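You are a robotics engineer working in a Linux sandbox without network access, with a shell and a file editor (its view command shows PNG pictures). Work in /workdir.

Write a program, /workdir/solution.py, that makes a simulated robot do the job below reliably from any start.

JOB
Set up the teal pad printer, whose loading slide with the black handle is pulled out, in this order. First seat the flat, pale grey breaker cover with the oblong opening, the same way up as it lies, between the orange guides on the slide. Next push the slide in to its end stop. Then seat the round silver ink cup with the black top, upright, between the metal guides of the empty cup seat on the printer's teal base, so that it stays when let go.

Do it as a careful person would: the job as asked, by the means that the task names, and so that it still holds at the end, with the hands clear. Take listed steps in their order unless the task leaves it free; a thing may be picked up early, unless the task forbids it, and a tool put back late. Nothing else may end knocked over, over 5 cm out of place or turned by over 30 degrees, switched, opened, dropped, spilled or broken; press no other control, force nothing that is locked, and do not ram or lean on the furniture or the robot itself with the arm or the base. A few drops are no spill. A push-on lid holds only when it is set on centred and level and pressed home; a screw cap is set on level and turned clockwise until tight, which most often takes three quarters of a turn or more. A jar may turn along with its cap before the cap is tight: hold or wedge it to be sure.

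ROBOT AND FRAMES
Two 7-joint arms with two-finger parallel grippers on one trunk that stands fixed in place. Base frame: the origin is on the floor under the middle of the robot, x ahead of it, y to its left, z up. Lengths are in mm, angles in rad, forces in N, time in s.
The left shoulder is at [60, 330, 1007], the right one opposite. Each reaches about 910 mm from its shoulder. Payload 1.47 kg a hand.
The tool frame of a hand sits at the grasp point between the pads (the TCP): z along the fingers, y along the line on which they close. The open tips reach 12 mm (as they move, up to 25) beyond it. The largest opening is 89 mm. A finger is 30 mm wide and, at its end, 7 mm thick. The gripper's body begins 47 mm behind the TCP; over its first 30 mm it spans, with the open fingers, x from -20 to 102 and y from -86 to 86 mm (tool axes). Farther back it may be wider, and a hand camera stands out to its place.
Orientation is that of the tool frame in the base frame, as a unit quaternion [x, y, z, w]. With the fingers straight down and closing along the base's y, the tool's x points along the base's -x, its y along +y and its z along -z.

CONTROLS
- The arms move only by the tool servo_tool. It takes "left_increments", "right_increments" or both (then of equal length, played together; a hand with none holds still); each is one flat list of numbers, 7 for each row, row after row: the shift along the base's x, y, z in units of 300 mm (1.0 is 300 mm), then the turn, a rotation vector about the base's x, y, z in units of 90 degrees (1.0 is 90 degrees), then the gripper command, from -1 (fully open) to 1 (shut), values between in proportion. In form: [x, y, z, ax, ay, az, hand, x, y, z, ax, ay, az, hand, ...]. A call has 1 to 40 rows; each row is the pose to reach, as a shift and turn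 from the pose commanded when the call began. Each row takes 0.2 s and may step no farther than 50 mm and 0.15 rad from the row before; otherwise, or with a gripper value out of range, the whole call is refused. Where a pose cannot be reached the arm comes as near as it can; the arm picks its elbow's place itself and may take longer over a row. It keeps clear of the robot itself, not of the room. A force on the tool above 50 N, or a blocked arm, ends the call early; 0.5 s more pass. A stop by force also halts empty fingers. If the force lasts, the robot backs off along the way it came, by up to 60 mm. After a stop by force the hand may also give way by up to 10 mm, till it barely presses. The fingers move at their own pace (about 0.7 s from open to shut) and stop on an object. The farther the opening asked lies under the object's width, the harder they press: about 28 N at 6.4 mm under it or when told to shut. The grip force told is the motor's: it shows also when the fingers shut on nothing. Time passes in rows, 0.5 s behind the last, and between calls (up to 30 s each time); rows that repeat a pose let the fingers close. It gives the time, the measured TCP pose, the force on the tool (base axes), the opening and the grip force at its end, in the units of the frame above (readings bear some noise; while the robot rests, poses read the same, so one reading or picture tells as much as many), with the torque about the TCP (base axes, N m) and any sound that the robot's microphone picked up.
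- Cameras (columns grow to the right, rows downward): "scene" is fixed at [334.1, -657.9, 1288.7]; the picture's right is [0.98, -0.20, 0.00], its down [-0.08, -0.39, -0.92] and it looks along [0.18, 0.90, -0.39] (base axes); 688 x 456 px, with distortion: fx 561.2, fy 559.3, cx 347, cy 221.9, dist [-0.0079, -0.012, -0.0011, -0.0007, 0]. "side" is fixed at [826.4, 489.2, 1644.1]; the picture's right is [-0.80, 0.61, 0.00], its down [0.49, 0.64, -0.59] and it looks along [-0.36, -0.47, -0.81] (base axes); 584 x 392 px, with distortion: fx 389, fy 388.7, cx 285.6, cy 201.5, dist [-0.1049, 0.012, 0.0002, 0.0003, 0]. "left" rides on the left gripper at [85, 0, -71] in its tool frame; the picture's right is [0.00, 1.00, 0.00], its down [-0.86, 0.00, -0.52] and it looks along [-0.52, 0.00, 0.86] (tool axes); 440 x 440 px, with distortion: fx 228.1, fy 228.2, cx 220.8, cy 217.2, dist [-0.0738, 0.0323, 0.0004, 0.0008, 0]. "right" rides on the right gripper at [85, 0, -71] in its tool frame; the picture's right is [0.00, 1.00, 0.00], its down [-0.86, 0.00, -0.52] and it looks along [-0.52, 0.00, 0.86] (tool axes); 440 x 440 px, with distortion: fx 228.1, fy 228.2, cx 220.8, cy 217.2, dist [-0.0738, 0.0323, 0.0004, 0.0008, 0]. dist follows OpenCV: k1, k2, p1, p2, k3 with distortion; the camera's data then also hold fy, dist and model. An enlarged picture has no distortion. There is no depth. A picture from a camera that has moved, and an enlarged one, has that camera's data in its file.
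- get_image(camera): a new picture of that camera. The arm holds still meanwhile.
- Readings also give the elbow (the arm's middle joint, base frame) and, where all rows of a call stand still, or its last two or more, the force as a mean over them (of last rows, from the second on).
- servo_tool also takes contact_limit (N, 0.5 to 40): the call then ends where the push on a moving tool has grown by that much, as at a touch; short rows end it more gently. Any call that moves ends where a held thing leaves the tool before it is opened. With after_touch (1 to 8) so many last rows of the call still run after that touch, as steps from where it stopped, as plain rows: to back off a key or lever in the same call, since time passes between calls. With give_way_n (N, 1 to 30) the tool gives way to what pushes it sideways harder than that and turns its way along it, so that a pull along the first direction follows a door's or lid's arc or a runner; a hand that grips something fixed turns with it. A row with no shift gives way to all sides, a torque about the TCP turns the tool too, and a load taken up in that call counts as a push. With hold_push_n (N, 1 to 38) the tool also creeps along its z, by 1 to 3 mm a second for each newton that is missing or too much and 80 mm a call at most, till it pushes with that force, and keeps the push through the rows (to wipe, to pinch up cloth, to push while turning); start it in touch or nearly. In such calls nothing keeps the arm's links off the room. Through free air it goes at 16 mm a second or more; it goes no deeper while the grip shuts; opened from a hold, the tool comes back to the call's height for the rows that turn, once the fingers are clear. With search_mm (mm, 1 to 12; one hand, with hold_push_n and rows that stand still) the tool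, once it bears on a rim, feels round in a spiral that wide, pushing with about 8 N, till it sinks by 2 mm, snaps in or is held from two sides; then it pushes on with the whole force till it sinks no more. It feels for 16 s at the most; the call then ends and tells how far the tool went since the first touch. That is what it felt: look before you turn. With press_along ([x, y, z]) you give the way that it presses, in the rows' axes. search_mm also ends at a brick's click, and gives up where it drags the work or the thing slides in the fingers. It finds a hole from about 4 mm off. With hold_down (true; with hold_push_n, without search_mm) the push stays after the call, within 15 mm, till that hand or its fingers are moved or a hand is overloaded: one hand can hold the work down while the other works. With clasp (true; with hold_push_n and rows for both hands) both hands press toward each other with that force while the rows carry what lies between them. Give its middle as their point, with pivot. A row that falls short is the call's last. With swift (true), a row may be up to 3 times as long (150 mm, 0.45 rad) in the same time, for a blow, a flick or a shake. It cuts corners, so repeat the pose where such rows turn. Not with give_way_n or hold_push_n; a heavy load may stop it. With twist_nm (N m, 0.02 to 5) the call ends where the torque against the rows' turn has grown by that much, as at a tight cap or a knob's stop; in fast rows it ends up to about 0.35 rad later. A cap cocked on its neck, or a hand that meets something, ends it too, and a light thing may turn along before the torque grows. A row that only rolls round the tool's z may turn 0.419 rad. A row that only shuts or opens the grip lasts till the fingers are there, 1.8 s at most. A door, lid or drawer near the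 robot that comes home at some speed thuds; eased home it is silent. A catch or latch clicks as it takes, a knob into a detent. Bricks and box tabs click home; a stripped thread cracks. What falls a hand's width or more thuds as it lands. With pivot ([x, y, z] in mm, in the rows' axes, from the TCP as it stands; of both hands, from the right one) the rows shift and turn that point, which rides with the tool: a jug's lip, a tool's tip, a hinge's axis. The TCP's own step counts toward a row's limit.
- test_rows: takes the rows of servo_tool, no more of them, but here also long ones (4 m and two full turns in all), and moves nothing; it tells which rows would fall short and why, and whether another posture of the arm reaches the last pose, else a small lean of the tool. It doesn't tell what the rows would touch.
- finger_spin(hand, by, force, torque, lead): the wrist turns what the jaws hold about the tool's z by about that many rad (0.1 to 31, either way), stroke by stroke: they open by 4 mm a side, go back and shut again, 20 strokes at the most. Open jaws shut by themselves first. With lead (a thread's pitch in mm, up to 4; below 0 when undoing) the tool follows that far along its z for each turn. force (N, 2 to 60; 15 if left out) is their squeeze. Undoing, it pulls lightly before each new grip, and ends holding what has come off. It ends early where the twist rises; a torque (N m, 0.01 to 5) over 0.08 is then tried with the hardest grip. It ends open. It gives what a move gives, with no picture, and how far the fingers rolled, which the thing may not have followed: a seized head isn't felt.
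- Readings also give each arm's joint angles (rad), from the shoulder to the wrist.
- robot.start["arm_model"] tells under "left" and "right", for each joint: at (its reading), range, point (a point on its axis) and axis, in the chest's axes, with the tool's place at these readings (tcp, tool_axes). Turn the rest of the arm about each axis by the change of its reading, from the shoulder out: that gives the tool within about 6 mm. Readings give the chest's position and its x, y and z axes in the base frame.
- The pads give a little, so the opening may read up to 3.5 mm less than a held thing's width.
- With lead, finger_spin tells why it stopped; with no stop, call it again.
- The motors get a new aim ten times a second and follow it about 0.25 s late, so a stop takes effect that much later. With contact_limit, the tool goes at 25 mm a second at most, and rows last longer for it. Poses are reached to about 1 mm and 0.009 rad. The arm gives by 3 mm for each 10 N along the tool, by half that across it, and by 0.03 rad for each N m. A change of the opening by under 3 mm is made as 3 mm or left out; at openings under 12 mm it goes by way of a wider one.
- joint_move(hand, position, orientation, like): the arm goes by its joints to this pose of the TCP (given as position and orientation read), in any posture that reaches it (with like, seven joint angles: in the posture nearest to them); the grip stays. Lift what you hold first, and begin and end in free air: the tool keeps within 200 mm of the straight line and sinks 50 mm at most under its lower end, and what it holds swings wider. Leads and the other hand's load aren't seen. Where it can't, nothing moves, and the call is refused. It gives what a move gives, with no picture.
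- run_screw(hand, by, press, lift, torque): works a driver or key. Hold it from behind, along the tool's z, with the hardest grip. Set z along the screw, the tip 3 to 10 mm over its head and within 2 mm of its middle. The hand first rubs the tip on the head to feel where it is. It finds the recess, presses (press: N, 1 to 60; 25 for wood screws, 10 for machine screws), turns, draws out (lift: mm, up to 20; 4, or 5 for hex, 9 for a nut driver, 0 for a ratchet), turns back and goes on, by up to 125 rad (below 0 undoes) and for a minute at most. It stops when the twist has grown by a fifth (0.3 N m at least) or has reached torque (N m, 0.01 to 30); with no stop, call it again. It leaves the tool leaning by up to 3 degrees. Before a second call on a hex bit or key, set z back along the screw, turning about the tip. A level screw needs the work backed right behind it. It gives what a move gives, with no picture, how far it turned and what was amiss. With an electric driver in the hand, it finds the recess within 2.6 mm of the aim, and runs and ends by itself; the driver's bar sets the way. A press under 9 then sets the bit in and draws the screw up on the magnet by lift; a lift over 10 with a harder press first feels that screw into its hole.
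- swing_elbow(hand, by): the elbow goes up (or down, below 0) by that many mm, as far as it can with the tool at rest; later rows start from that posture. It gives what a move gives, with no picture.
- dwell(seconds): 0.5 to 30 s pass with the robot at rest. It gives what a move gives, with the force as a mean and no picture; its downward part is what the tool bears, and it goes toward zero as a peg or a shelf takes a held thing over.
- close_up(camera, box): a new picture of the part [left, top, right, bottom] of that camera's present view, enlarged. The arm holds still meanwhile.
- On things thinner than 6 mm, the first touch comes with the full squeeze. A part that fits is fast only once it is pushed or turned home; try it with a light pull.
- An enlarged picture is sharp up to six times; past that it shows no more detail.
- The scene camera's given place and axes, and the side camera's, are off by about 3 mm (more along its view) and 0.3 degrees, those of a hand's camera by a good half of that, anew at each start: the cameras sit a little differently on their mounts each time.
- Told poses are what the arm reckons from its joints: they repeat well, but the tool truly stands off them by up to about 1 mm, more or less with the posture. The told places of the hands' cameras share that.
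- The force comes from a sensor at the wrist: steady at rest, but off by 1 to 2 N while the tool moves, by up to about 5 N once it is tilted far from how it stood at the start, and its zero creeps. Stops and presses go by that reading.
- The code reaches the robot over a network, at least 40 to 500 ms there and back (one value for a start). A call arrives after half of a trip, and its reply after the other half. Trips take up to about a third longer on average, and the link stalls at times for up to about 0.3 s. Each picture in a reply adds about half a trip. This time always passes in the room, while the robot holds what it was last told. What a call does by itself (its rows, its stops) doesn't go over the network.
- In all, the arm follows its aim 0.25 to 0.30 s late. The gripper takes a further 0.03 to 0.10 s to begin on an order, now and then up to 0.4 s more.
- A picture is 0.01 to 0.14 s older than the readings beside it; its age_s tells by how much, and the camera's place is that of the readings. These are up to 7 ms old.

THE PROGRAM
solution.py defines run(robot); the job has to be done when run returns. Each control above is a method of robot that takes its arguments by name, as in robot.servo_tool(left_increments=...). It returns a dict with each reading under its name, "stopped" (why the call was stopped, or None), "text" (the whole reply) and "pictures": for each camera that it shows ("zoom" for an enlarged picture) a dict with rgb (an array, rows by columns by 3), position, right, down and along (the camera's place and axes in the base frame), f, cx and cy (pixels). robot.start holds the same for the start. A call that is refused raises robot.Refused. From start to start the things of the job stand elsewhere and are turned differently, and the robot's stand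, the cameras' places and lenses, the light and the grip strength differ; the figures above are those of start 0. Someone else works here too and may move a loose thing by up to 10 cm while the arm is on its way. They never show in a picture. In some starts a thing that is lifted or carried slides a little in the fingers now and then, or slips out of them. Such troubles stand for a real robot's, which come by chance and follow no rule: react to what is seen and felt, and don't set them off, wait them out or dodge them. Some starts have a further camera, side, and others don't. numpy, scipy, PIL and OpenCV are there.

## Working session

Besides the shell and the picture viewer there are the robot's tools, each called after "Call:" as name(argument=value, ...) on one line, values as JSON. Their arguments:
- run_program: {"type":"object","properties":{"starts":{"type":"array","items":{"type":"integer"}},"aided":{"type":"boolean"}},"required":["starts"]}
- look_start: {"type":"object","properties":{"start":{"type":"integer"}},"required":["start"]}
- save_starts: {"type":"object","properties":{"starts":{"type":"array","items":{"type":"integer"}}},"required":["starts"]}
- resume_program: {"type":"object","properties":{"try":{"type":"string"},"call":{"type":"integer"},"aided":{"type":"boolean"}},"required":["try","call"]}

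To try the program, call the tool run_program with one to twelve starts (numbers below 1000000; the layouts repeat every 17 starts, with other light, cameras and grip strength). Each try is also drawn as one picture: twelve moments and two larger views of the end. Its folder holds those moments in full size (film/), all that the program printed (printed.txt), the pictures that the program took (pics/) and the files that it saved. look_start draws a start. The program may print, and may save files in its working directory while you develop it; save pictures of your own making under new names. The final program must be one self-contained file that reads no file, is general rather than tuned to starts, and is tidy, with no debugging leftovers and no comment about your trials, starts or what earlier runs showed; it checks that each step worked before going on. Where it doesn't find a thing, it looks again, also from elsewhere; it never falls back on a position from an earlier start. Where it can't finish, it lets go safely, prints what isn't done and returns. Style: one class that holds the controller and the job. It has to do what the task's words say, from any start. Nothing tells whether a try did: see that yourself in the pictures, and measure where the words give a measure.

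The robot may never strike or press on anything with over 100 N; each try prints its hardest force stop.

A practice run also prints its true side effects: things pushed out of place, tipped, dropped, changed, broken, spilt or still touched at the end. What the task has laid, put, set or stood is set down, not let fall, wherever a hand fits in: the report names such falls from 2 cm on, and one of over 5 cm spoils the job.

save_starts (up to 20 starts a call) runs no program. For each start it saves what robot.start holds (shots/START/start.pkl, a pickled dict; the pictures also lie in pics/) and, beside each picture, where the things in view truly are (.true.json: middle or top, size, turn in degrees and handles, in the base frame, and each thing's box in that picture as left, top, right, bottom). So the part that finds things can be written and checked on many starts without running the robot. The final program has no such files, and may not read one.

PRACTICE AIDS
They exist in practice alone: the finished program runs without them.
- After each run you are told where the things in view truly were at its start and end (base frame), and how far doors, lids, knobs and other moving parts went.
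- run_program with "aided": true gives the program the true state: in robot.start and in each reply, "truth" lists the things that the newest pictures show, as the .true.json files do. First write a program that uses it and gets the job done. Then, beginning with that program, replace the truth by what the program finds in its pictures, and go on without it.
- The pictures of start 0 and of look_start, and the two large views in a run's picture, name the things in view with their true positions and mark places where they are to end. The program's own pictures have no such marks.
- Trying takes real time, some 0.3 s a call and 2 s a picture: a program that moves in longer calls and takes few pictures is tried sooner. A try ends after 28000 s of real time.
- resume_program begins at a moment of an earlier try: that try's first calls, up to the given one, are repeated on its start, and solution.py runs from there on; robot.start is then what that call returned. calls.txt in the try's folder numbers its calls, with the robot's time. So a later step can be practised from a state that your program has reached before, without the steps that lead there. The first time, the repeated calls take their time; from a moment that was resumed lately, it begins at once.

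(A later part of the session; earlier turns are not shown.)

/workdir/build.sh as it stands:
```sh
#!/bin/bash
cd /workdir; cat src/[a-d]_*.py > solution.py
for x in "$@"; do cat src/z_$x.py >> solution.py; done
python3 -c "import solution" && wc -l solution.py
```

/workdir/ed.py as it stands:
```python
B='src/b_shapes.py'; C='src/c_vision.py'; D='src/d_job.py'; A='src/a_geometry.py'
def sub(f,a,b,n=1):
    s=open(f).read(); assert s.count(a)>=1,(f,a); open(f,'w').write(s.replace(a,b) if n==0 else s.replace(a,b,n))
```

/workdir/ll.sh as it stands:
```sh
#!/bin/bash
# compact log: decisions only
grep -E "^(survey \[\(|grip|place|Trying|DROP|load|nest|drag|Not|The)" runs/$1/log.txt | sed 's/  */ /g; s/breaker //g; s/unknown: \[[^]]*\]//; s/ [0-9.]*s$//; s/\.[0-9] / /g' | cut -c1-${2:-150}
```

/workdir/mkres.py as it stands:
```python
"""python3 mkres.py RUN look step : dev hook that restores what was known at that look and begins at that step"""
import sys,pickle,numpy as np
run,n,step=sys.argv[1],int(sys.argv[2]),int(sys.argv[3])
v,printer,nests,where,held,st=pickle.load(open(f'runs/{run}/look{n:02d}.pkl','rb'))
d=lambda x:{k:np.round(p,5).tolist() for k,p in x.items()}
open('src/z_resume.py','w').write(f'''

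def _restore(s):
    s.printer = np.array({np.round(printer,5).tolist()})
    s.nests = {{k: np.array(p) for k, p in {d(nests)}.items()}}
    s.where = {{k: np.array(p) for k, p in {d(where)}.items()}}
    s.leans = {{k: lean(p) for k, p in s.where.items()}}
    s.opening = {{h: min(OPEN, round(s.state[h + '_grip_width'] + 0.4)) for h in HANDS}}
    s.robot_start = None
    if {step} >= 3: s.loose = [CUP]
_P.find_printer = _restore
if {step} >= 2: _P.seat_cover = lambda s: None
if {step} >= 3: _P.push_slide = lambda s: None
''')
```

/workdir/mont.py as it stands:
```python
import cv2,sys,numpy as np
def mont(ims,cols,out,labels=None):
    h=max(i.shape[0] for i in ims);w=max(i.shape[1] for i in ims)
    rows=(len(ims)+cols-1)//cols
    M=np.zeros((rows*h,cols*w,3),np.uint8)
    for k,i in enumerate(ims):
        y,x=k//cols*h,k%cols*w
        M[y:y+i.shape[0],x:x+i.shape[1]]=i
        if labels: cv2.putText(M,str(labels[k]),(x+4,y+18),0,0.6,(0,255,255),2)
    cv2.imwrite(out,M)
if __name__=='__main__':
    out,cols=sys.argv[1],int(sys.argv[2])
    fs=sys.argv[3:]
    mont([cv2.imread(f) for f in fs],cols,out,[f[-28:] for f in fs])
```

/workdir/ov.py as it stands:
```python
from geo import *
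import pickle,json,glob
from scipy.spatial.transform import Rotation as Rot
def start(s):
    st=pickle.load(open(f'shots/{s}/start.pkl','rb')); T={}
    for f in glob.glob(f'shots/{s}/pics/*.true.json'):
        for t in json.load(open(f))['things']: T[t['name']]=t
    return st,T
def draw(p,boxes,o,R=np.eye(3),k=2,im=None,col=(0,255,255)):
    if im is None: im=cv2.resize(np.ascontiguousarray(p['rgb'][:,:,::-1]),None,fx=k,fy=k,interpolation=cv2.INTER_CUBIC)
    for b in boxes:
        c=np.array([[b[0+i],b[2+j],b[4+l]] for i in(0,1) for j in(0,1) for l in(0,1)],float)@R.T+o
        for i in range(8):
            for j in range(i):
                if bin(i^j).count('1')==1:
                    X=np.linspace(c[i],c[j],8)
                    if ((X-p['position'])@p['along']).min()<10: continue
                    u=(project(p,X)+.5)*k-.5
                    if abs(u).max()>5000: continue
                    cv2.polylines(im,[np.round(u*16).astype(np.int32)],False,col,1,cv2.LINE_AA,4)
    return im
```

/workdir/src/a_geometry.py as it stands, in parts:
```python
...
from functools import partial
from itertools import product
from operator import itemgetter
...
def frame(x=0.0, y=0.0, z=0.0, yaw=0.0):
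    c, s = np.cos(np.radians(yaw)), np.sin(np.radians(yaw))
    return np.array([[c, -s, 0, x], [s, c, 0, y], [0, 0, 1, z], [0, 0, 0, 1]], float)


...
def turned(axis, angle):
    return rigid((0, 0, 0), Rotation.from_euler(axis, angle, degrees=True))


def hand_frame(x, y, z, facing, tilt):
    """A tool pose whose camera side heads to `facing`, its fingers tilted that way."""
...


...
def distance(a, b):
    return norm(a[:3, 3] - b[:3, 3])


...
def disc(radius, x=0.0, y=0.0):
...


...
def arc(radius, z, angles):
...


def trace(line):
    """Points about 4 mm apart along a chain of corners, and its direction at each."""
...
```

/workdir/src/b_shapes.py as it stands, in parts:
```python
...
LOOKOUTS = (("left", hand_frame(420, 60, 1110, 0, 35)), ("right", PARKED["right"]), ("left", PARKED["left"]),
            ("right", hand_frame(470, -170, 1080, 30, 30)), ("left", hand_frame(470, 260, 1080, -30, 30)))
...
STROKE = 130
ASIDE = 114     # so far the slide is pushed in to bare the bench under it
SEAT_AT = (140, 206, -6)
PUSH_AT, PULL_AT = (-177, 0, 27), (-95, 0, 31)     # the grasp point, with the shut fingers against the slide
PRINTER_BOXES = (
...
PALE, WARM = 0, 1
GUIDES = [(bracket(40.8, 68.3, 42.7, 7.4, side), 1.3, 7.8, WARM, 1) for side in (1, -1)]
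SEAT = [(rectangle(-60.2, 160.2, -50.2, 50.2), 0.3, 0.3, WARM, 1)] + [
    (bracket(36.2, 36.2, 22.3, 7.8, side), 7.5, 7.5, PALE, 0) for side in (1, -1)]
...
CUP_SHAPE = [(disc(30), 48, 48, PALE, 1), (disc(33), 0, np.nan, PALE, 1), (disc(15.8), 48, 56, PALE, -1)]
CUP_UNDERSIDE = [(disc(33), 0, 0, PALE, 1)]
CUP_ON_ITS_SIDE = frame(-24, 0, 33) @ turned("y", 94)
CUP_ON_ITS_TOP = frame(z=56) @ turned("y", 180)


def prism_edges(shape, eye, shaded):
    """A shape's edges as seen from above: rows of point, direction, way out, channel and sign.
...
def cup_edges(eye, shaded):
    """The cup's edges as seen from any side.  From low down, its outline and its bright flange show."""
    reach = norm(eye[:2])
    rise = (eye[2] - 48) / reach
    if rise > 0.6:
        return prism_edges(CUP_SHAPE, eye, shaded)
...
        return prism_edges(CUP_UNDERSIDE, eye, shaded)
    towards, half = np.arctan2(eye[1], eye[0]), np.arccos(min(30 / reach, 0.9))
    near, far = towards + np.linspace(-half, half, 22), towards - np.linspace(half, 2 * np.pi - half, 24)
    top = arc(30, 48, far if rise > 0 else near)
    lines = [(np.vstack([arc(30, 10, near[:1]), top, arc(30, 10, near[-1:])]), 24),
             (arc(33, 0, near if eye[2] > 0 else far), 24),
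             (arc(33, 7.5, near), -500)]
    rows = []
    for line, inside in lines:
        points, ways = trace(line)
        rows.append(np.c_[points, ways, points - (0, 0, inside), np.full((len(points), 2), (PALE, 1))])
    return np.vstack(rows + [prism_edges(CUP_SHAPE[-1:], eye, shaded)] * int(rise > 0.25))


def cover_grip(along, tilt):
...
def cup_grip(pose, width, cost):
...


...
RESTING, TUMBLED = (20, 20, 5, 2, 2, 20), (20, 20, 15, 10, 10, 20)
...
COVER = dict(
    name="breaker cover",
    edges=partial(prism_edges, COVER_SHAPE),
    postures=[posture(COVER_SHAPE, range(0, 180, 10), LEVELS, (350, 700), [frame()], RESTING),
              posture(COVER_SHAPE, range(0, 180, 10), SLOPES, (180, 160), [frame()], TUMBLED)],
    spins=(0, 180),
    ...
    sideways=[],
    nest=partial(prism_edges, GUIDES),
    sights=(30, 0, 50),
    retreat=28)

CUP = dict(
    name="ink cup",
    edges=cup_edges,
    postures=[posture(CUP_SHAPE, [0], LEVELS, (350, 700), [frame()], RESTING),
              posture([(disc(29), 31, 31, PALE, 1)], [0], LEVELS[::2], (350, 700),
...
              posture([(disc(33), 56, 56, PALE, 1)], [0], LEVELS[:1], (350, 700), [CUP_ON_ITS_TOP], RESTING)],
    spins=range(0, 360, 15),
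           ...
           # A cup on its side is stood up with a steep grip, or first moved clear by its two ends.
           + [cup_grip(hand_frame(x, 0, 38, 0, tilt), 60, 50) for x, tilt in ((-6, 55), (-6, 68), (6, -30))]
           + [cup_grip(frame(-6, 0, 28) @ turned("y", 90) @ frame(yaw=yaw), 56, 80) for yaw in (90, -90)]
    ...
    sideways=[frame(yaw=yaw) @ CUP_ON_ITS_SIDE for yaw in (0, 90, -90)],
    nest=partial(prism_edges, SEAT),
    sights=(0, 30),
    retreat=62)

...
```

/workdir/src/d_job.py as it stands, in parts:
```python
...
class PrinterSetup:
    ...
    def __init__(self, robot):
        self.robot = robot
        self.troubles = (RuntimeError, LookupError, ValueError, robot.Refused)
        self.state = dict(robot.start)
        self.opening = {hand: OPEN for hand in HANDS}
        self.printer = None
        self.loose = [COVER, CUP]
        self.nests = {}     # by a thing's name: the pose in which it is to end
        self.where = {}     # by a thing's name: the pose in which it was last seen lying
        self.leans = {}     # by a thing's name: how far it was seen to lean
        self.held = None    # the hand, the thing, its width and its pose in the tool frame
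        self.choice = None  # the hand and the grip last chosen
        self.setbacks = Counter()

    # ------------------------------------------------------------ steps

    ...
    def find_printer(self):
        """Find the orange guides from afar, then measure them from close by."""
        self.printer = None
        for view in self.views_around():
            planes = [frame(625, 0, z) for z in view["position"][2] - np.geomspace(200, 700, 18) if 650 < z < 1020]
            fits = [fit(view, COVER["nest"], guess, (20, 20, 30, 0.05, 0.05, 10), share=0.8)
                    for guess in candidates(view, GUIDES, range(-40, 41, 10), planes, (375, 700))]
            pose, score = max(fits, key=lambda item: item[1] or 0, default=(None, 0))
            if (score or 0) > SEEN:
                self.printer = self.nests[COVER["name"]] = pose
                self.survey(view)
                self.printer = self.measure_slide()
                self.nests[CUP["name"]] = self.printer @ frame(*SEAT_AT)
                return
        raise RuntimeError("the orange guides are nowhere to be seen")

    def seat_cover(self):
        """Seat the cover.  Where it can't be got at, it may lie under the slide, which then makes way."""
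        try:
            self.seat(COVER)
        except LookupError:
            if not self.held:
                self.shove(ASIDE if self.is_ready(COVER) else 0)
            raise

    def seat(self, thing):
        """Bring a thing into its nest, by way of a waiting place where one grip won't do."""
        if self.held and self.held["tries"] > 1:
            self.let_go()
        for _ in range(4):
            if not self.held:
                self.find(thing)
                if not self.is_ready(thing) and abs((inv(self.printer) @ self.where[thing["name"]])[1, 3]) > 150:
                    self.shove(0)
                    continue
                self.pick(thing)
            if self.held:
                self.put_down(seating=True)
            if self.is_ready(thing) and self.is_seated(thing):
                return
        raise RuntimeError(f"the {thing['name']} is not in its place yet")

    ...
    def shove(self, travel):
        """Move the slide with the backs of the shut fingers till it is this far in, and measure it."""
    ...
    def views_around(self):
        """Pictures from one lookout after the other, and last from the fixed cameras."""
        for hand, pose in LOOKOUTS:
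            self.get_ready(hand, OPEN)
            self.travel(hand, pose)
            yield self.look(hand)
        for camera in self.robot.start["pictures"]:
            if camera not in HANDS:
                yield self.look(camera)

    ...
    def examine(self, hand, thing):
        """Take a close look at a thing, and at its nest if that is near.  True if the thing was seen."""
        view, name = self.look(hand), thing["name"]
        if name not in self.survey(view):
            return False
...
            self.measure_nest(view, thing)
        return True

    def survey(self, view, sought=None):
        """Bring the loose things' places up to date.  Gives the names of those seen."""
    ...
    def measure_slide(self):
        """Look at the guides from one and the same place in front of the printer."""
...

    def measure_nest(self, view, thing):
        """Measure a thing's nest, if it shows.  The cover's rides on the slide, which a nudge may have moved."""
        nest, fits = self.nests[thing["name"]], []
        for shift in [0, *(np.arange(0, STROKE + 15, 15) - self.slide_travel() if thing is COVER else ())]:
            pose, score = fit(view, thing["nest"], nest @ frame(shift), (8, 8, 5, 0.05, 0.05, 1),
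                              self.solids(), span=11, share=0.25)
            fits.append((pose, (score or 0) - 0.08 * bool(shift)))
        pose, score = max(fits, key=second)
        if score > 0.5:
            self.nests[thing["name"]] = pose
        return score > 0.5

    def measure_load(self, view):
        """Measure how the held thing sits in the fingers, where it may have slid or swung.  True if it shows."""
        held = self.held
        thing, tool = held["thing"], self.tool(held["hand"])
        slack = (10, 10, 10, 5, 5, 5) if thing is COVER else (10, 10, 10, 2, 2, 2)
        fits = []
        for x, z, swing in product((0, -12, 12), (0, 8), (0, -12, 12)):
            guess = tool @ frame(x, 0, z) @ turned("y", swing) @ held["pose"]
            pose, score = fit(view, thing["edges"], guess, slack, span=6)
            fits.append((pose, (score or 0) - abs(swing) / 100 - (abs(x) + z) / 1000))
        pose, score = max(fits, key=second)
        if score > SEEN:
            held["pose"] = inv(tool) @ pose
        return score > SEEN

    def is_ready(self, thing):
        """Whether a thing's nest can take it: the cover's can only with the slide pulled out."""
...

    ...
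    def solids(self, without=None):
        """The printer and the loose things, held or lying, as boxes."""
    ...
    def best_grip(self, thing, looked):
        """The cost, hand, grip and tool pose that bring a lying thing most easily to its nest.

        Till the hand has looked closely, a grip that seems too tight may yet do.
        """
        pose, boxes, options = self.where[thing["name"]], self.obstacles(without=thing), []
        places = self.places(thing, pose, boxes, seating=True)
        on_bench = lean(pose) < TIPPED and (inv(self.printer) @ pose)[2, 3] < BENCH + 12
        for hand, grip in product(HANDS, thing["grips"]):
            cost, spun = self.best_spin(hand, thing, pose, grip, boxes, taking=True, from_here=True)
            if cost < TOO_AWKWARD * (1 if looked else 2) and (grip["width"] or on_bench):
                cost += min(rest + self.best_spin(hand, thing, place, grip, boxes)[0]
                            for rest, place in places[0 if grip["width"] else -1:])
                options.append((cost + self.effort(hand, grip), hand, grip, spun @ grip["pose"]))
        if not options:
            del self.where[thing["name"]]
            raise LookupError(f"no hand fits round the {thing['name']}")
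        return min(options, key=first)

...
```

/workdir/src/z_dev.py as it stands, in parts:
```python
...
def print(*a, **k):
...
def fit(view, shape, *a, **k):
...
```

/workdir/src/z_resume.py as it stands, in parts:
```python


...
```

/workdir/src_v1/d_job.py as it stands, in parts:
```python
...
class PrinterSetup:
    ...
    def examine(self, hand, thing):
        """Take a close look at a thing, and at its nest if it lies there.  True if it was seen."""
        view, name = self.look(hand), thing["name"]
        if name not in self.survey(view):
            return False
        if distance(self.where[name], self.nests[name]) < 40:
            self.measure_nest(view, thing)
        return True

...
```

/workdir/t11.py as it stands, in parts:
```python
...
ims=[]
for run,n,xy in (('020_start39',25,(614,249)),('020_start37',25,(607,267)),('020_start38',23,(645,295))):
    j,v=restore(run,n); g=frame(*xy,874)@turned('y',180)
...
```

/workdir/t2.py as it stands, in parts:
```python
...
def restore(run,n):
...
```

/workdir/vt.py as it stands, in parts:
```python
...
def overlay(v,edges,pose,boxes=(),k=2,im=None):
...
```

```bash
cd /workdir && python3 - <<'EOF'
from ed import *
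s=open(D).read()
a=s.index('    def measure_nest('); b=s.index('    def measure_load(')
s=s[:a]+'''    def measure_nest(self, view, thing, share=0.25):
        """Measure a thing's nest, if that share of it shows.  A nudge may have moved the slide with the cover's."""
        fits = [fit(view, thing["nest"], guess, (8, 8, 5, 0.05, 0.05, 1), self.solids(), span=11, share=share)
                for guess in (self.nests[thing["name"]], *self.printer @ thing["nest_places"])]
        pose, score = max(fits, key=lambda item: (item[1] or 0) + 0.08 * (item is fits[0]))
        if (score or 0) > 0.5:
            self.nests[thing["name"]] = pose
        return (score or 0) > 0.5

'''+s[b:]
open(D,'w').write(s)
sub(D,'''        if distance(self.where[name], self.nests[name]) < 200:
            self.measure_nest(view, thing)
''','''        apart = distance(self.where[name], self.nests[name])
        if apart < 200:
            self.measure_nest(view, thing, share=0.25 if apart < 40 else 0.9)
''')
sub(B,'''    nest=partial(prism_edges, GUIDES),
''','''    nest=partial(prism_edges, GUIDES),
    nest_places=[frame(x) for x in np.linspace(0, STROKE, 10)],
''')
sub(B,'''    nest=partial(prism_edges, SEAT),
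''','''    nest=partial(prism_edges, SEAT),
    nest_places=[frame(140, 206, -6)],
''')
sub(B,'SEAT_AT = (140, 206, -6)\n','')
sub(D,'self.printer @ frame(*SEAT_AT)','self.printer @ CUP["nest_places"][0]')
# the cup's further postures and grips
sub(B,'''CUP_ON_ITS_TOP = frame(z=56) @ turned("y", 180)
''','''CUP_ON_ITS_TOP = frame(z=56) @ turned("y", 180)
CUP_ON_ITS_RIM = frame(z=56.5) @ turned("y", 150.6)
''')
sub(B,'''[CUP_ON_ITS_TOP], RESTING)],''','''
                      [CUP_ON_ITS_TOP] + [frame(yaw=yaw) @ CUP_ON_ITS_RIM for yaw in range(0, 360, 45)], TUMBLED)],''')
sub(B,'(350, 700), \n','(350, 700),\n')
sub(B,'''[cup_grip(hand_frame(x, 0, 38, 0, tilt), 60, 50) for x, tilt in ((-6, 55), (-6, 68), (6, -30))]''','''[cup_grip(hand_frame(x, 0, z, 0, tilt), 60, z + 12)
              for x, z, tilt in ((-6, 38, 55), (-6, 38, 68), (6, 38, -30), (10, 52, -30))]''')
# look from elsewhere
sub(D,'''        self.setbacks = Counter()
''','''        self.setbacks = Counter()
        self.lookouts = cycle(LOOKOUTS)
''')
sub(D,'for hand, pose in LOOKOUTS:','for hand, pose in islice(self.lookouts, len(LOOKOUTS)):')
sub(A,'from itertools import product','from itertools import cycle, islice, product')
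sub(D,'''            del self.where[thing["name"]]
            raise LookupError(f"no hand fits''','''            self.survey(next(self.views_around()), sought=thing)
            raise LookupError(f"no hand fits''')
EOF
grep -n "SEAT_AT" *.py | grep -v solution | cut -c1-80; ./build.sh dev; cat > t10.py <<'EOF'
import os,sys; os.environ['DEVOUT']='1'
from t2 import *
for run,ns in (('023_start37',range(13,18)),('019_start39',range(7,11))):
  for n in ns:
    j,v=restore(run,n); j.leans={}; j.nests[COVER['name']]=j.printer; j.measure_nest(v,COVER,.9)
for run,ns in (('023_start41',range(18,25)),('020_start37',range(25,30,2)),('023_start46',[21])):
  for n in ns:
    j,v=restore(run,n); j.loose=[CUP]; j.leans={COVER['name']:0}; j.where.pop(CUP['name'],None); j.survey(v,sought=CUP)
    if n==ns[0] and CUP['name'] in j.where:
        try: j.best_grip(CUP,False)
        except Exception as e: print(repr(e))
EOF
python3 t10.py | sed 's/  */ /g; s/unknown: \[[^]]*\]//; s/\.[0-9] / /g' | cut -c1-130
```

```text
plan_t.py:10:    j.printer=frame(*T['pad printer fixture']['top']); j.nests={COV
1161 solution.py
nest False ( 643 44 871 | -0.1) G[- |]
nest True ( 642 63 874 | -0.3) G[57 | 57 42 37 23 21]
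nest True ( 641 37 878 | -0.1) G[91 | 91 49 44 24 21]
nest True ( 642 36 878 | -0.1) G[90 | 90 39 34 22]
nest False ( 643 44 871 | -0.1) G[0 | 0]
nest True ( 661 45 882 | 0.1) G[35 | 64 61 60 57 35 0]
nest False ( 640 45 873 | 0.1) G[- |]
nest False ( 640 45 873 | 0.1) G[- |]
nest False ( 640 45 873 | 0.1) G[0 | 30 30 0]
survey [('ink cup', '( 585 195 878 | -163 lean 151 to 41)', 151.0)]  K[24 | 95 95 95 95 92 61] 1.9s
grip 244 left ( 10 0 27 | f 0 t124.0) ( 598 212 859 | f-118 t 30.9) 5.7s
survey []  K[11 | 54 50 49 48 46 45] 2.0s
survey [('ink cup', '( 583 194 881 | 178 lean 162 to 51)', 162.4)]  K[16 | 100 100 100 100 100 100] 1.8s
survey []  K[10 | 53 52 52 49 49 45] 1.9s
survey [('ink cup', '( 584 199 879 | -170 lean 154 to 25)', 154.0)]  K[14 | 100 93 92 65 58 52] 2.1s
survey [('ink cup', '( 589 196 871 | -88 lean 106 to 93)', 106.0)]  K[8 | 100 46 44 43 43 39] 1.0s
survey []  K[11 | 69 47 47 43 40 40] 1.8s
survey [('ink cup', '( 608 266 872 | 90 lean 179 to -82)', 179.1)]  K[15 | 100 100 97 97 97 56] 1.3s
grip 248 left ( 7 0 27 | f 0 t115.0) ( 603 271 845 | f -45 t 65.7) 5.5s
survey [('ink cup', '( 609 267 871 | 179 lean 179 to 40)', 179.6)]  K[22 | 91 90 89 86 85 61] 1.6s
survey [('ink cup', '( 605 268 873 | 179 lean 175 to -30)', 175.1)]  K[18 | 100 100 97 97 95 95] 1.9s
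survey [('ink cup', '( 700 230 839 | 146 lean 88 to 177)', 88.6)]  K[31 | 80 72 66 65 56 51] 1.3s
grip 337 left ( 10 0 52 | f 0 t 30.0) ( 648 235 850 | f -2 t 59.6) 5.2s
```

```bash
cd /workdir && sed -i 's/frame(\*SEAT_AT)/CUP["nest_places"][0]/' plan_t.py; cat > t11.py <<'EOF'
import os,sys; os.environ['DEVOUT']='1'
import vt
from t2 import *
from mont import mont
ims=[]
for run,n in (('023_start37',14),('023_start37',15),('019_start39',7)):
    j,v=restore(run,n); j.leans={}; j.nests[COVER['name']]=j.printer; j.measure_nest(v,COVER,.9)
    ims.append(vt.overlay(v,COVER['nest'],j.nests[COVER['name']],j.solids(),k=1.3))
mont(ims,3,'v/a.png')
EOF
python3 t11.py
```

```text
nest True ( 642.6   63.1  874.5 |   -0.3)  G[57 | 57 42 37 23 21]
nest True ( 641.7   37.7  878.1 |   -0.1)  G[91 | 91 49 44 24 21]
nest True ( 661.8   45.1  882.3 |    0.1)  G[35 | 64 61 60 57 35 0]
```

View /workdir/v/a.png

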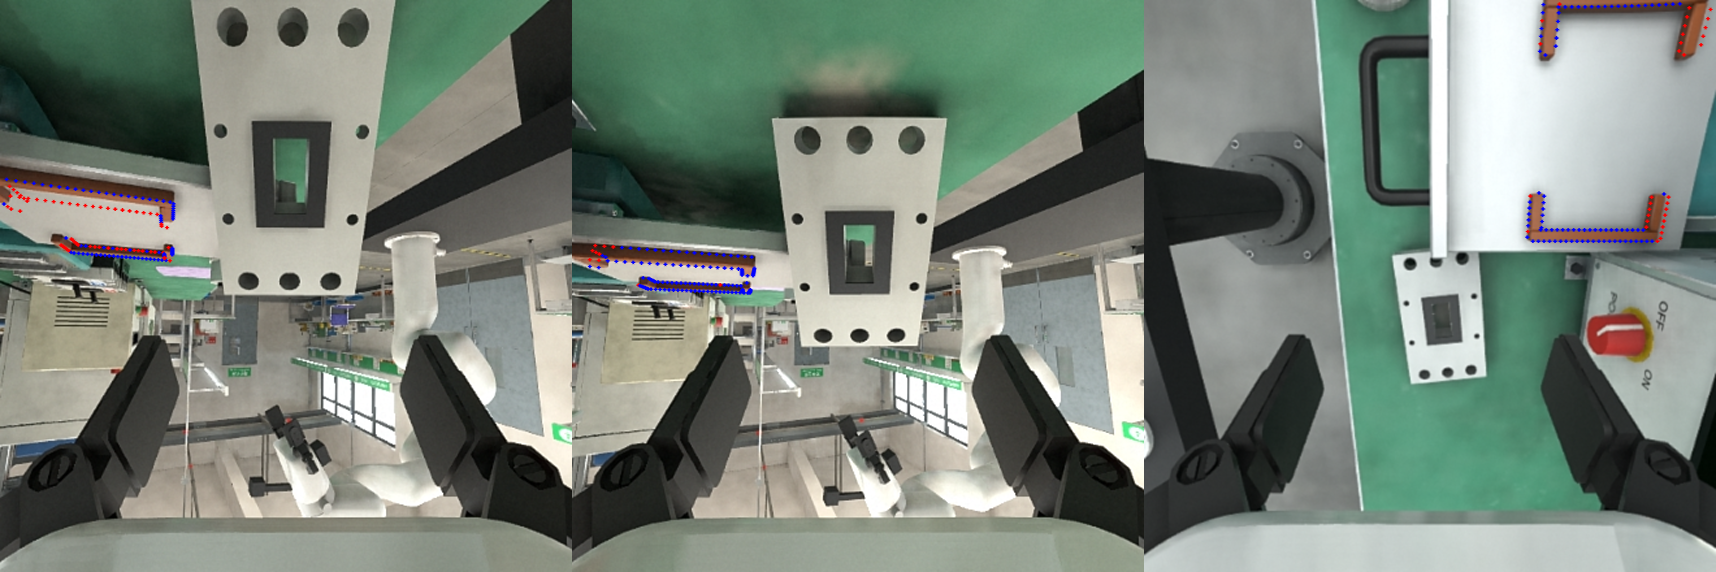

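```bash
cd /workdir && python3 - <<'EOF'
from ed import *
sub(D,'''        apart = distance(self.where[name], self.nests[name])
        if apart < 200:
            self.measure_nest(view, thing, share=0.25 if apart < 40 else 0.9)
''','''        if distance(self.where[name], self.nests[name]) < 40:
            self.measure_nest(view, thing)
''')
sub(D,"and at its nest if that is near.  True if the thing was seen","and at its nest if it lies there.  True if it was seen")
sub(D,'''thing, share=0.25):
        """Measure a thing's nest, if that share of it shows.  A nudge may have moved the slide with the cover's."""''','''thing):
        """Measure a thing's nest, wherever it can be.  True if it shows."""''')
sub(D,'span=11, share=share)','span=11, share=0.25)')
s=open(D).read()
a=s.index('    def seat_cover('); b=s.index('    def seat(')
s=s[:a]+'''    def seat_cover(self):
        """Seat the cover.  A mishap may have nudged the slide, or left the cover under it."""
        try:
            self.seat(COVER)
        except self.troubles as trouble:
            if not self.held:
                self.measure_slide()
                if isinstance(trouble, LookupError):
                    self.shove(ASIDE if self.is_ready(COVER) else 0)
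            raise

'''+s[b:]
open(D,'w').write(s)
EOF
grep -n "def cup_edges" -A8 src/b_shapes.py; sed -n '/^CUP = dict/,/retreat=62/p' src/b_shapes.py
```

```text
98:def cup_edges(eye, shaded):
99-    """The cup's edges as seen from any side.  From low down, its outline and its bright flange show."""
100-    reach = norm(eye[:2])
101-    rise = (eye[2] - 48) / reach
102-    if rise > 0.6:
103-        return prism_edges(CUP_SHAPE, eye, shaded)
104-    if rise < -1.6:
105-        return prism_edges(CUP_UNDERSIDE, eye, shaded)
106-    towards, half = np.arctan2(eye[1], eye[0]), np.arccos(min(30 / reach, 0.9))
CUP = dict(
    name="ink cup",
    edges=cup_edges,
    postures=[posture(CUP_SHAPE, [0], LEVELS, (350, 700), [frame()], RESTING),
              posture([(disc(29), 31, 31, PALE, 1)], [0], LEVELS[::2], (350, 700),
                      [frame(yaw=yaw) @ CUP_ON_ITS_SIDE for yaw in range(0, 360, 30)], TUMBLED),
              posture([(disc(33), 56, 56, PALE, 1)], [0], LEVELS[:1], (350, 700),
                      [CUP_ON_ITS_TOP] + [frame(yaw=yaw) @ CUP_ON_ITS_RIM for yaw in range(0, 360, 45)], TUMBLED)],
    spins=range(0, 360, 15),
    slabs=[(yaw, (-29, 29, -15, 15, 0, 52)) for yaw in (0, 60, 120)],
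    balls=np.vstack([np.c_[disc(25), np.full((37, 2), (z, 7))][::2] for z in (7, 24, 41)]),
    grips=([cup_grip(hand_frame(0, 0, 38, 0, tilt), 60, abs(tilt - 30)) for tilt in (30, 15, 45, 0)]
           # A cup on its side is stood up with a steep grip, or first moved clear by its two ends.
           + [cup_grip(hand_frame(x, 0, z, 0, tilt), 60, z + 12)
              for x, z, tilt in ((-6, 38, 55), (-6, 38, 68), (6, 38, -30), (10, 52, -30))]
           + [cup_grip(frame(-6, 0, 28) @ turned("y", 90) @ frame(yaw=yaw), 56, 80) for yaw in (90, -90)]
           # A cup on its top is first laid on its side.
           + [cup_grip(inv(CUP_ON_ITS_TOP) @ hand_frame(x, 0, 29, 0, tilt), 60, 50) for x, tilt in ((-10, 56), (-7, 65))]),
    sideways=[frame(yaw=yaw) @ CUP_ON_ITS_SIDE for yaw in (0, 90, -90)],
    nest=partial(prism_edges, SEAT),
    nest_places=[frame(140, 206, -6)],
    sights=(0, 30),
    retreat=62)
```

```bash
cd /workdir && python3 - <<'EOF'
from ed import *
sub(B,'''    if rise < -1.6:
        return prism_edges(CUP_UNDERSIDE, eye, shaded)
''','')
sub(B,'CUP_UNDERSIDE = [(disc(33), 0, 0, PALE, 1)]\n','')
sub(B,'(arc(33, 7.5, near), -500)]','(arc(33, 7.5 if rise > -1.4 else 0, near), -500)]')
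sub(B,'''        points, ways = trace(line)
        rows.append(np.c_[points, ways, points - (0, 0, inside), np.full((len(points), 2), (PALE, 1))])
''','''        points, ways = trace(line)
        at_underside = points + (eye - points) * points[:, 2:] / (points[:, 2:] - eye[2])
        behind_flange = (eye[2] < 0) & (points[:, 2] > 8) & (norm(at_underside, axis=1) < 35)
        rows.append(np.c_[points, ways, points - (0, 0, inside), np.full((len(points), 2), (PALE, 1))][~behind_flange])
''')
EOF
./build.sh dev; cat > t10.py <<'EOF'
import os,sys; os.environ['DEVOUT']='1'
from t2 import *
for run,ns in (('023_start41',range(18,25)),('020_start37',range(25,30,2)),('020_start39',range(25,30,2)),('022_start38',range(1,9)),('023_start37',range(36,39))):
  for n in ns:
    j,v=restore(run,n); j.loose=[CUP]; j.leans={COVER['name']:0}
    if not run.startswith('022') or n==1: j.where.pop(CUP['name'],None)
    j.survey(v,sought=CUP)
EOF
python3 t10.py | sed 's/  */ /g; s/unknown: \[[^]]*\]//; s/\.[0-9] / /g' | cut -c1-130
```

```text
1161 solution.py
survey [('ink cup', '( 585 195 878 | 176 lean 151 to 41)', 151.2)]  K[24 | 95 95 95 95 95 61] 2.3s
survey []  K[11 | 50 48 46 42 42 41] 2.2s
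survey [('ink cup', '( 582 194 881 | -170 lean 150 to 23)', 150.7)]  K[16 | 100 100 81 63 52 49] 2.0s
survey []  K[10 | 53 52 45 43 40 38] 1.9s
survey [('ink cup', '( 584 196 879 | -138 lean 150 to 38)', 150.6)]  K[14 | 98 98 97 97 65 52] 2.3s
survey [('ink cup', '( 589 195 871 | -88 lean 106 to 93)', 106.2)]  K[8 | 85 46 44 43 43 39] 1.1s
survey []  K[11 | 69 47 47 43 40 40] 1.9s
survey [('ink cup', '( 608 266 871 | 179 lean 179 to 157)', 179.4)]  K[15 | 94 94 94 92 64 56] 1.5s
survey [('ink cup', '( 606 263 874 | 179 lean 174 to 50)', 174.3)]  K[22 | 95 95 95 90 89 87] 1.8s
survey [('ink cup', '( 604 268 876 | 179 lean 176 to -29)', 176.1)]  K[18 | 95 95 95 94 94 66] 2.1s
survey [('ink cup', '( 614 248 874 | -179 lean 179 to -151)', 179.3)]  K[15 | 89 89 89 89 89 88] 2.0s
survey [('ink cup', '( 613 248 874 | 137 lean 178 to 39)', 178.5)]  K[22 | 88 87 86 84 84 50] 1.9s
survey [('ink cup', '( 610 252 879 | 49 lean 176 to -31)', 176.2)]  K[20 | 100 97 97 95 88 54] 2.1s
survey [('ink cup', '( 645 293 875 | 134 lean 179 to -148)', 179.3)]  K[17 | 95 94 94 92 67 59] 2.1s
survey [('ink cup', '( 643 293 874 | -178 lean 176 to 12)', 176.0)]  K[94] 0.0s
survey [('ink cup', '( 647 294 874 | 179 lean 179 to -58)', 179.7)]  K[100] 0.0s
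survey [('ink cup', '( 580 306 863 | 90 lean 94 to -90)', 94.8)]  K[22 | 97 50 39 37 35 34] 1.2s
survey [('ink cup', '( 580 305 857 | -153 lean 97 to -90)', 97.9)]  K[94] 0.0s
survey [('ink cup', '( 575 308 855 | -161 lean 95 to -90)', 95.2)]  K[82] 0.0s
survey [('ink cup', '( 575 308 855 | -163 lean 94 to -90)', 94.6)]  K[92] 0.0s
survey [('ink cup', '( 577 278 828 | -0.1)', 0.9)]  K[97 14 20 10 13 21 18 0] 0.2s
survey [('ink cup', '( 532 260 852 | -90 lean 97 to 90)', 97.4)]  K[22 | 92 41 40 39 39 38] 1.5s
survey []  K[21 | 47 42 41 40 39 35] 1.7s
survey [('ink cup', '( 532 255 851 | -90 lean 95 to 90)', 95.0)]  K[16 | 81 65 53 51 43 33] 1.1s
```

```bash
cd /workdir && python3 mkres.py 023_start41 18 3; ./build.sh dev resume; grep -E "^(8[1-4]) " runs/023_start41/calls.txt; grep -E "^(9[5-8]) " runs/023_start46/calls.txt
```

```text
1174 solution.py
81 186.5 s servo_tool
82 188.3 s servo_tool
83 188.4 s get_image
84 190.0 s get_image
95 244.0 s servo_tool
96 245.9 s servo_tool
97 246.0 s get_image
98 252.6 s get_image
```

Call:
resume_program(try="023_start41", call=82)

```text
start 41: the program ran to its end; ended at 403 s after 71 calls; force stops 0; side effects: none; picture: runs/024_start41/film.png
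truly, at the start (base frame, mm): blank breaker cover middle [547.0, -177.0, 830.0], turned 126.0 degrees; pad printer fixture top [640.0, -5.0, 876.0], turned -90.0 degrees; pad printer loading slide middle [605.0, -5.0, 872.0], slid to 130.0 (shut 0.0, open 130.0); ink cup middle [486.0, 224.0, 848.0], turned -66.0 degrees; ink cup seat top [780.0, 200.0, 870.0], turned -90.0 degrees; pad printer power switch middle [675.0, -146.0, 905.0], turned to 0.0 degrees (shut 0.0, open 90.0); pad printer print button middle [681.0, -234.0, 905.0], slid to -0.0 (shut 0.0, open 2.0); pad printer printing pad middle [770.0, 30.0, 1000.0], slid to -0.0 (shut 0.0, open 70.0)
truly, at the end (base frame, mm): blank breaker cover middle [769.0, -5.0, 886.0], turned 180.0 degrees; pad printer fixture top [770.0, -5.0, 876.0], turned -90.0 degrees; pad printer loading slide middle [735.0, -5.0, 872.0], slid to -0.0 (shut 0.0, open 130.0); ink cup middle [780.0, 199.0, 898.0], turned 113.0 degrees; ink cup seat top [780.0, 200.0, 870.0], turned -90.0 degrees; lens cloth middle [554.0, 498.0, 821.0], its own corners [[476.0, 561.0, 824.0], [491.0, 424.0, 821.0], [628.0, 436.0, 824.0], [613.0, 573.0, 821.0]], 100% lying open; pad printer print button middle [681.0, -234.0, 905.0], slid to -0.0 (shut 0.0, open 2.0); pad printer power switch middle [675.0, -146.0, 905.0], turned to -0.0 degrees (shut 0.0, open 90.0); thirty-two amp unmarked breaker handle middle [741.0, 309.0, 893.0], turned to -18.0 degrees (shut -18.0, open 18.0); hundred twenty-five amp unmarked breaker handle middle [741.0, 419.0, 893.0], turned to -18.0 degrees (shut -18.0, open 18.0)
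truly, parts that move: pad printer loading slide slides from 0 (shut) to 130 (open) mm: 130 at the start, -0 to 130 on the way, -0 at the end; pad printer power switch turns from 0 (shut) to 90 (open) degrees: 0 at the start, 0 to 0 on the way, -0 at the end; pad printer print button slides from 0 (shut) to 2 (open) mm: -0 at the start, -0 to -0 on the way, -0 at the end; pad printer printing pad slides from 0 (shut) to 70 (open) mm: -0 at the start, -0 to -0 on the way, -0 at the end; thirty-two amp unmarked breaker handle turns from -18 (shut) to 18 (open) degrees: -18 at the start, -18 to -18 on the way, -18 at the end; hundred twenty-five amp unmarked breaker handle turns from -18 (shut) to 18 (open) degrees: -18 at the start, -18 to -18 on the way, -18 at the end; sixty-three amp breaker handle turns from -18 (shut) to 18 (open) degrees: -18 at the start, -18 to -18 on the way, -18 at the end; laser marker mark button slides from 0 (shut) to 2 (open) mm: -0 at the start, -0 to -0 on the way, -0 at the end
#12 Trying to seat the ink cup: the ink cup is not between the fingers
#18 Trying to seat the ink cup: the ink cup is not between the fingers
#24 Trying to seat the ink cup: the ink cup is not between the fingers
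#71 The printer is set up.
```

```bash
cd /workdir && ./ll.sh 024_start41 120 | head -18; python3 mkres.py 023_start46 21 3; ./build.sh dev resume
```

```text
survey [('ink cup', '( 585 195 878 | -163 lean 150 to 41)', 150.9)]  K[24 | 95 95 95 95 93 49]
grip 243 left ( 10 0 27 | f 0 t124.0) ( 599 212 859 | f-118 t 30.9)
survey [('ink cup', '( 588 200 878 | -137 lean 150 to 40)', 150.3)]  K[17 | 91 91 90 70 66 65]
grip 230 left ( 10 0 27 | f 0 t124.0) ( 602 216 859 | f-124 t 28.6)
survey [('ink cup', '( 588 199 878 | -136 lean 150 to 41)', 150.4)]  K[95]
grip 230 left ( 10 0 27 | f 0 t124.0) ( 603 216 859 | f-124 t 28.7)
Trying to seat the ink cup: the ink cup is not between the fingers
survey [('ink cup', '( 588 199 878 | -136 lean 150 to 40)', 150.4)]  K[26 | 97 95 72 66 62 48]
grip 240 left ( 10 0 27 | f 0 t124.0) ( 603 215 859 | f-124 t 28.7)
survey [('ink cup', '( 588 199 878 | -137 lean 150 to 40)', 150.4)]  K[98]
grip 240 left ( 10 0 27 | f 0 t124.0) ( 603 215 859 | f-124 t 28.7)
Trying to seat the ink cup: the ink cup is not between the fingers
survey [('ink cup', '( 588 199 877 | -136 lean 150 to 41)', 150.4)]  K[26 | 95 95 62 62 56 53]
grip 271 left ( 10 0 27 | f 0 t124.0) ( 603 215 859 | f-124 t 28.7)
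survey [('ink cup', '( 588 199 878 | -137 lean 150 to 40)', 150.3)]  K[94]
grip 271 left ( 10 0 27 | f 0 t124.0) ( 603 215 859 | f-124 t 28.6)
Trying to seat the ink cup: the ink cup is not between the fingers
survey [('ink cup', '( 588 199 878 | -137 lean 150 to 40)', 150.4)]  K[27 | 95 63 62 62 54 43]
1174 solution.py
```

Call:
resume_program(try="023_start46", call=96)

```text
start 46: the program ran to its end; ended at 550 s after 148 calls; force stops 0; side effects: none; picture: runs/025_start46/film.png
truly, at the start (base frame, mm): blank breaker cover middle [582.0, -264.0, 830.0], turned -66.0 degrees; pad printer fixture top [640.0, 44.0, 876.0], turned -90.0 degrees; pad printer loading slide middle [605.0, 44.0, 872.0], slid to 130.0 (shut 0.0, open 130.0); ink cup middle [491.0, 161.0, 848.0], turned 149.0 degrees; ink cup seat top [780.0, 250.0, 870.0], turned -90.0 degrees; code reader power switch middle [675.0, -970.0, 905.0], turned to 0.0 degrees (shut 0.0, open 90.0); pad printer printing pad middle [770.0, 80.0, 1000.0], slid to -0.0 (shut 0.0, open 70.0); marking bench right drawer middle [589.0, -820.0, 721.0], slid to 0.0 (shut 0.0, open 336.0)
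truly, at the end (base frame, mm): blank breaker cover middle [773.0, 45.0, 886.0], turned 180.0 degrees; pad printer fixture top [770.0, 44.0, 876.0], turned -90.0 degrees; pad printer loading slide middle [735.0, 44.0, 872.0], slid to -0.0 (shut 0.0, open 130.0); ink cup middle [678.0, 230.0, 851.0], turned 84.0 degrees; ink cup seat top [780.0, 250.0, 870.0], turned -90.0 degrees; lens cloth middle [554.0, 548.0, 821.0], its own corners [[476.0, 611.0, 824.0], [491.0, 474.0, 821.0], [628.0, 486.0, 824.0], [613.0, 623.0, 821.0]], 100% lying open; pad printer print button middle [681.0, -184.0, 905.0], slid to -0.0 (shut 0.0, open 2.0); thirty-two amp unmarked breaker handle middle [741.0, 380.0, 893.0], turned to -18.0 degrees (shut -18.0, open 18.0)
truly, parts that move: pad printer loading slide slides from 0 (shut) to 130 (open) mm: 130 at the start, -0 to 130 on the way, -0 at the end; code reader power switch turns from 0 (shut) to 90 (open) degrees: 0 at the start, 0 to 0 on the way, 0 at the end; pad printer printing pad slides from 0 (shut) to 70 (open) mm: -0 at the start, -0 to -0 on the way, -0 at the end; marking bench right drawer slides from 0 (shut) to 336 (open) mm: 0 at the start, 0 to 0 on the way, 0 at the end; pad printer print button slides from 0 (shut) to 2 (open) mm: -0 at the start, -0 to -0 on the way, -0 at the end; pad printer power switch turns from 0 (shut) to 90 (open) degrees: 0 at the start, 0 to 0 on the way, 0 at the end; thirty-two amp unmarked breaker handle turns from -18 (shut) to 18 (open) degrees: -18 at the start, -18 to -18 on the way, -18 at the end; hundred twenty-five amp unmarked breaker handle turns from -18 (shut) to 18 (open) degrees: -18 at the start, -18 to -18 on the way, -18 at the end
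#13 Trying to seat the ink cup: the ink cup is nowhere to be seen
#25 Trying to seat the ink cup: the ink cup is nowhere to be seen
#37 Trying to seat the ink cup: the ink cup is nowhere to be seen
#49 Trying to seat the ink cup: the ink cup is nowhere to be seen
#62 Trying to seat the ink cup: the ink cup is nowhere to be seen
#74 Trying to seat the ink cup: the ink cup is nowhere to be seen
#86 Trying to seat the ink cup: the ink cup is nowhere to be seen
#98 Trying to seat the ink cup: the ink cup is nowhere to be seen
#110 Trying to seat the ink cup: the ink cup is nowhere to be seen
#122 Trying to seat the ink cup: the ink cup is nowhere to be seen
#134 Trying to seat the ink cup: the ink cup is nowhere to be seen
#147 Trying to seat the ink cup: the ink cup is nowhere to be seen
#148 Not done: seat the ink cup
```

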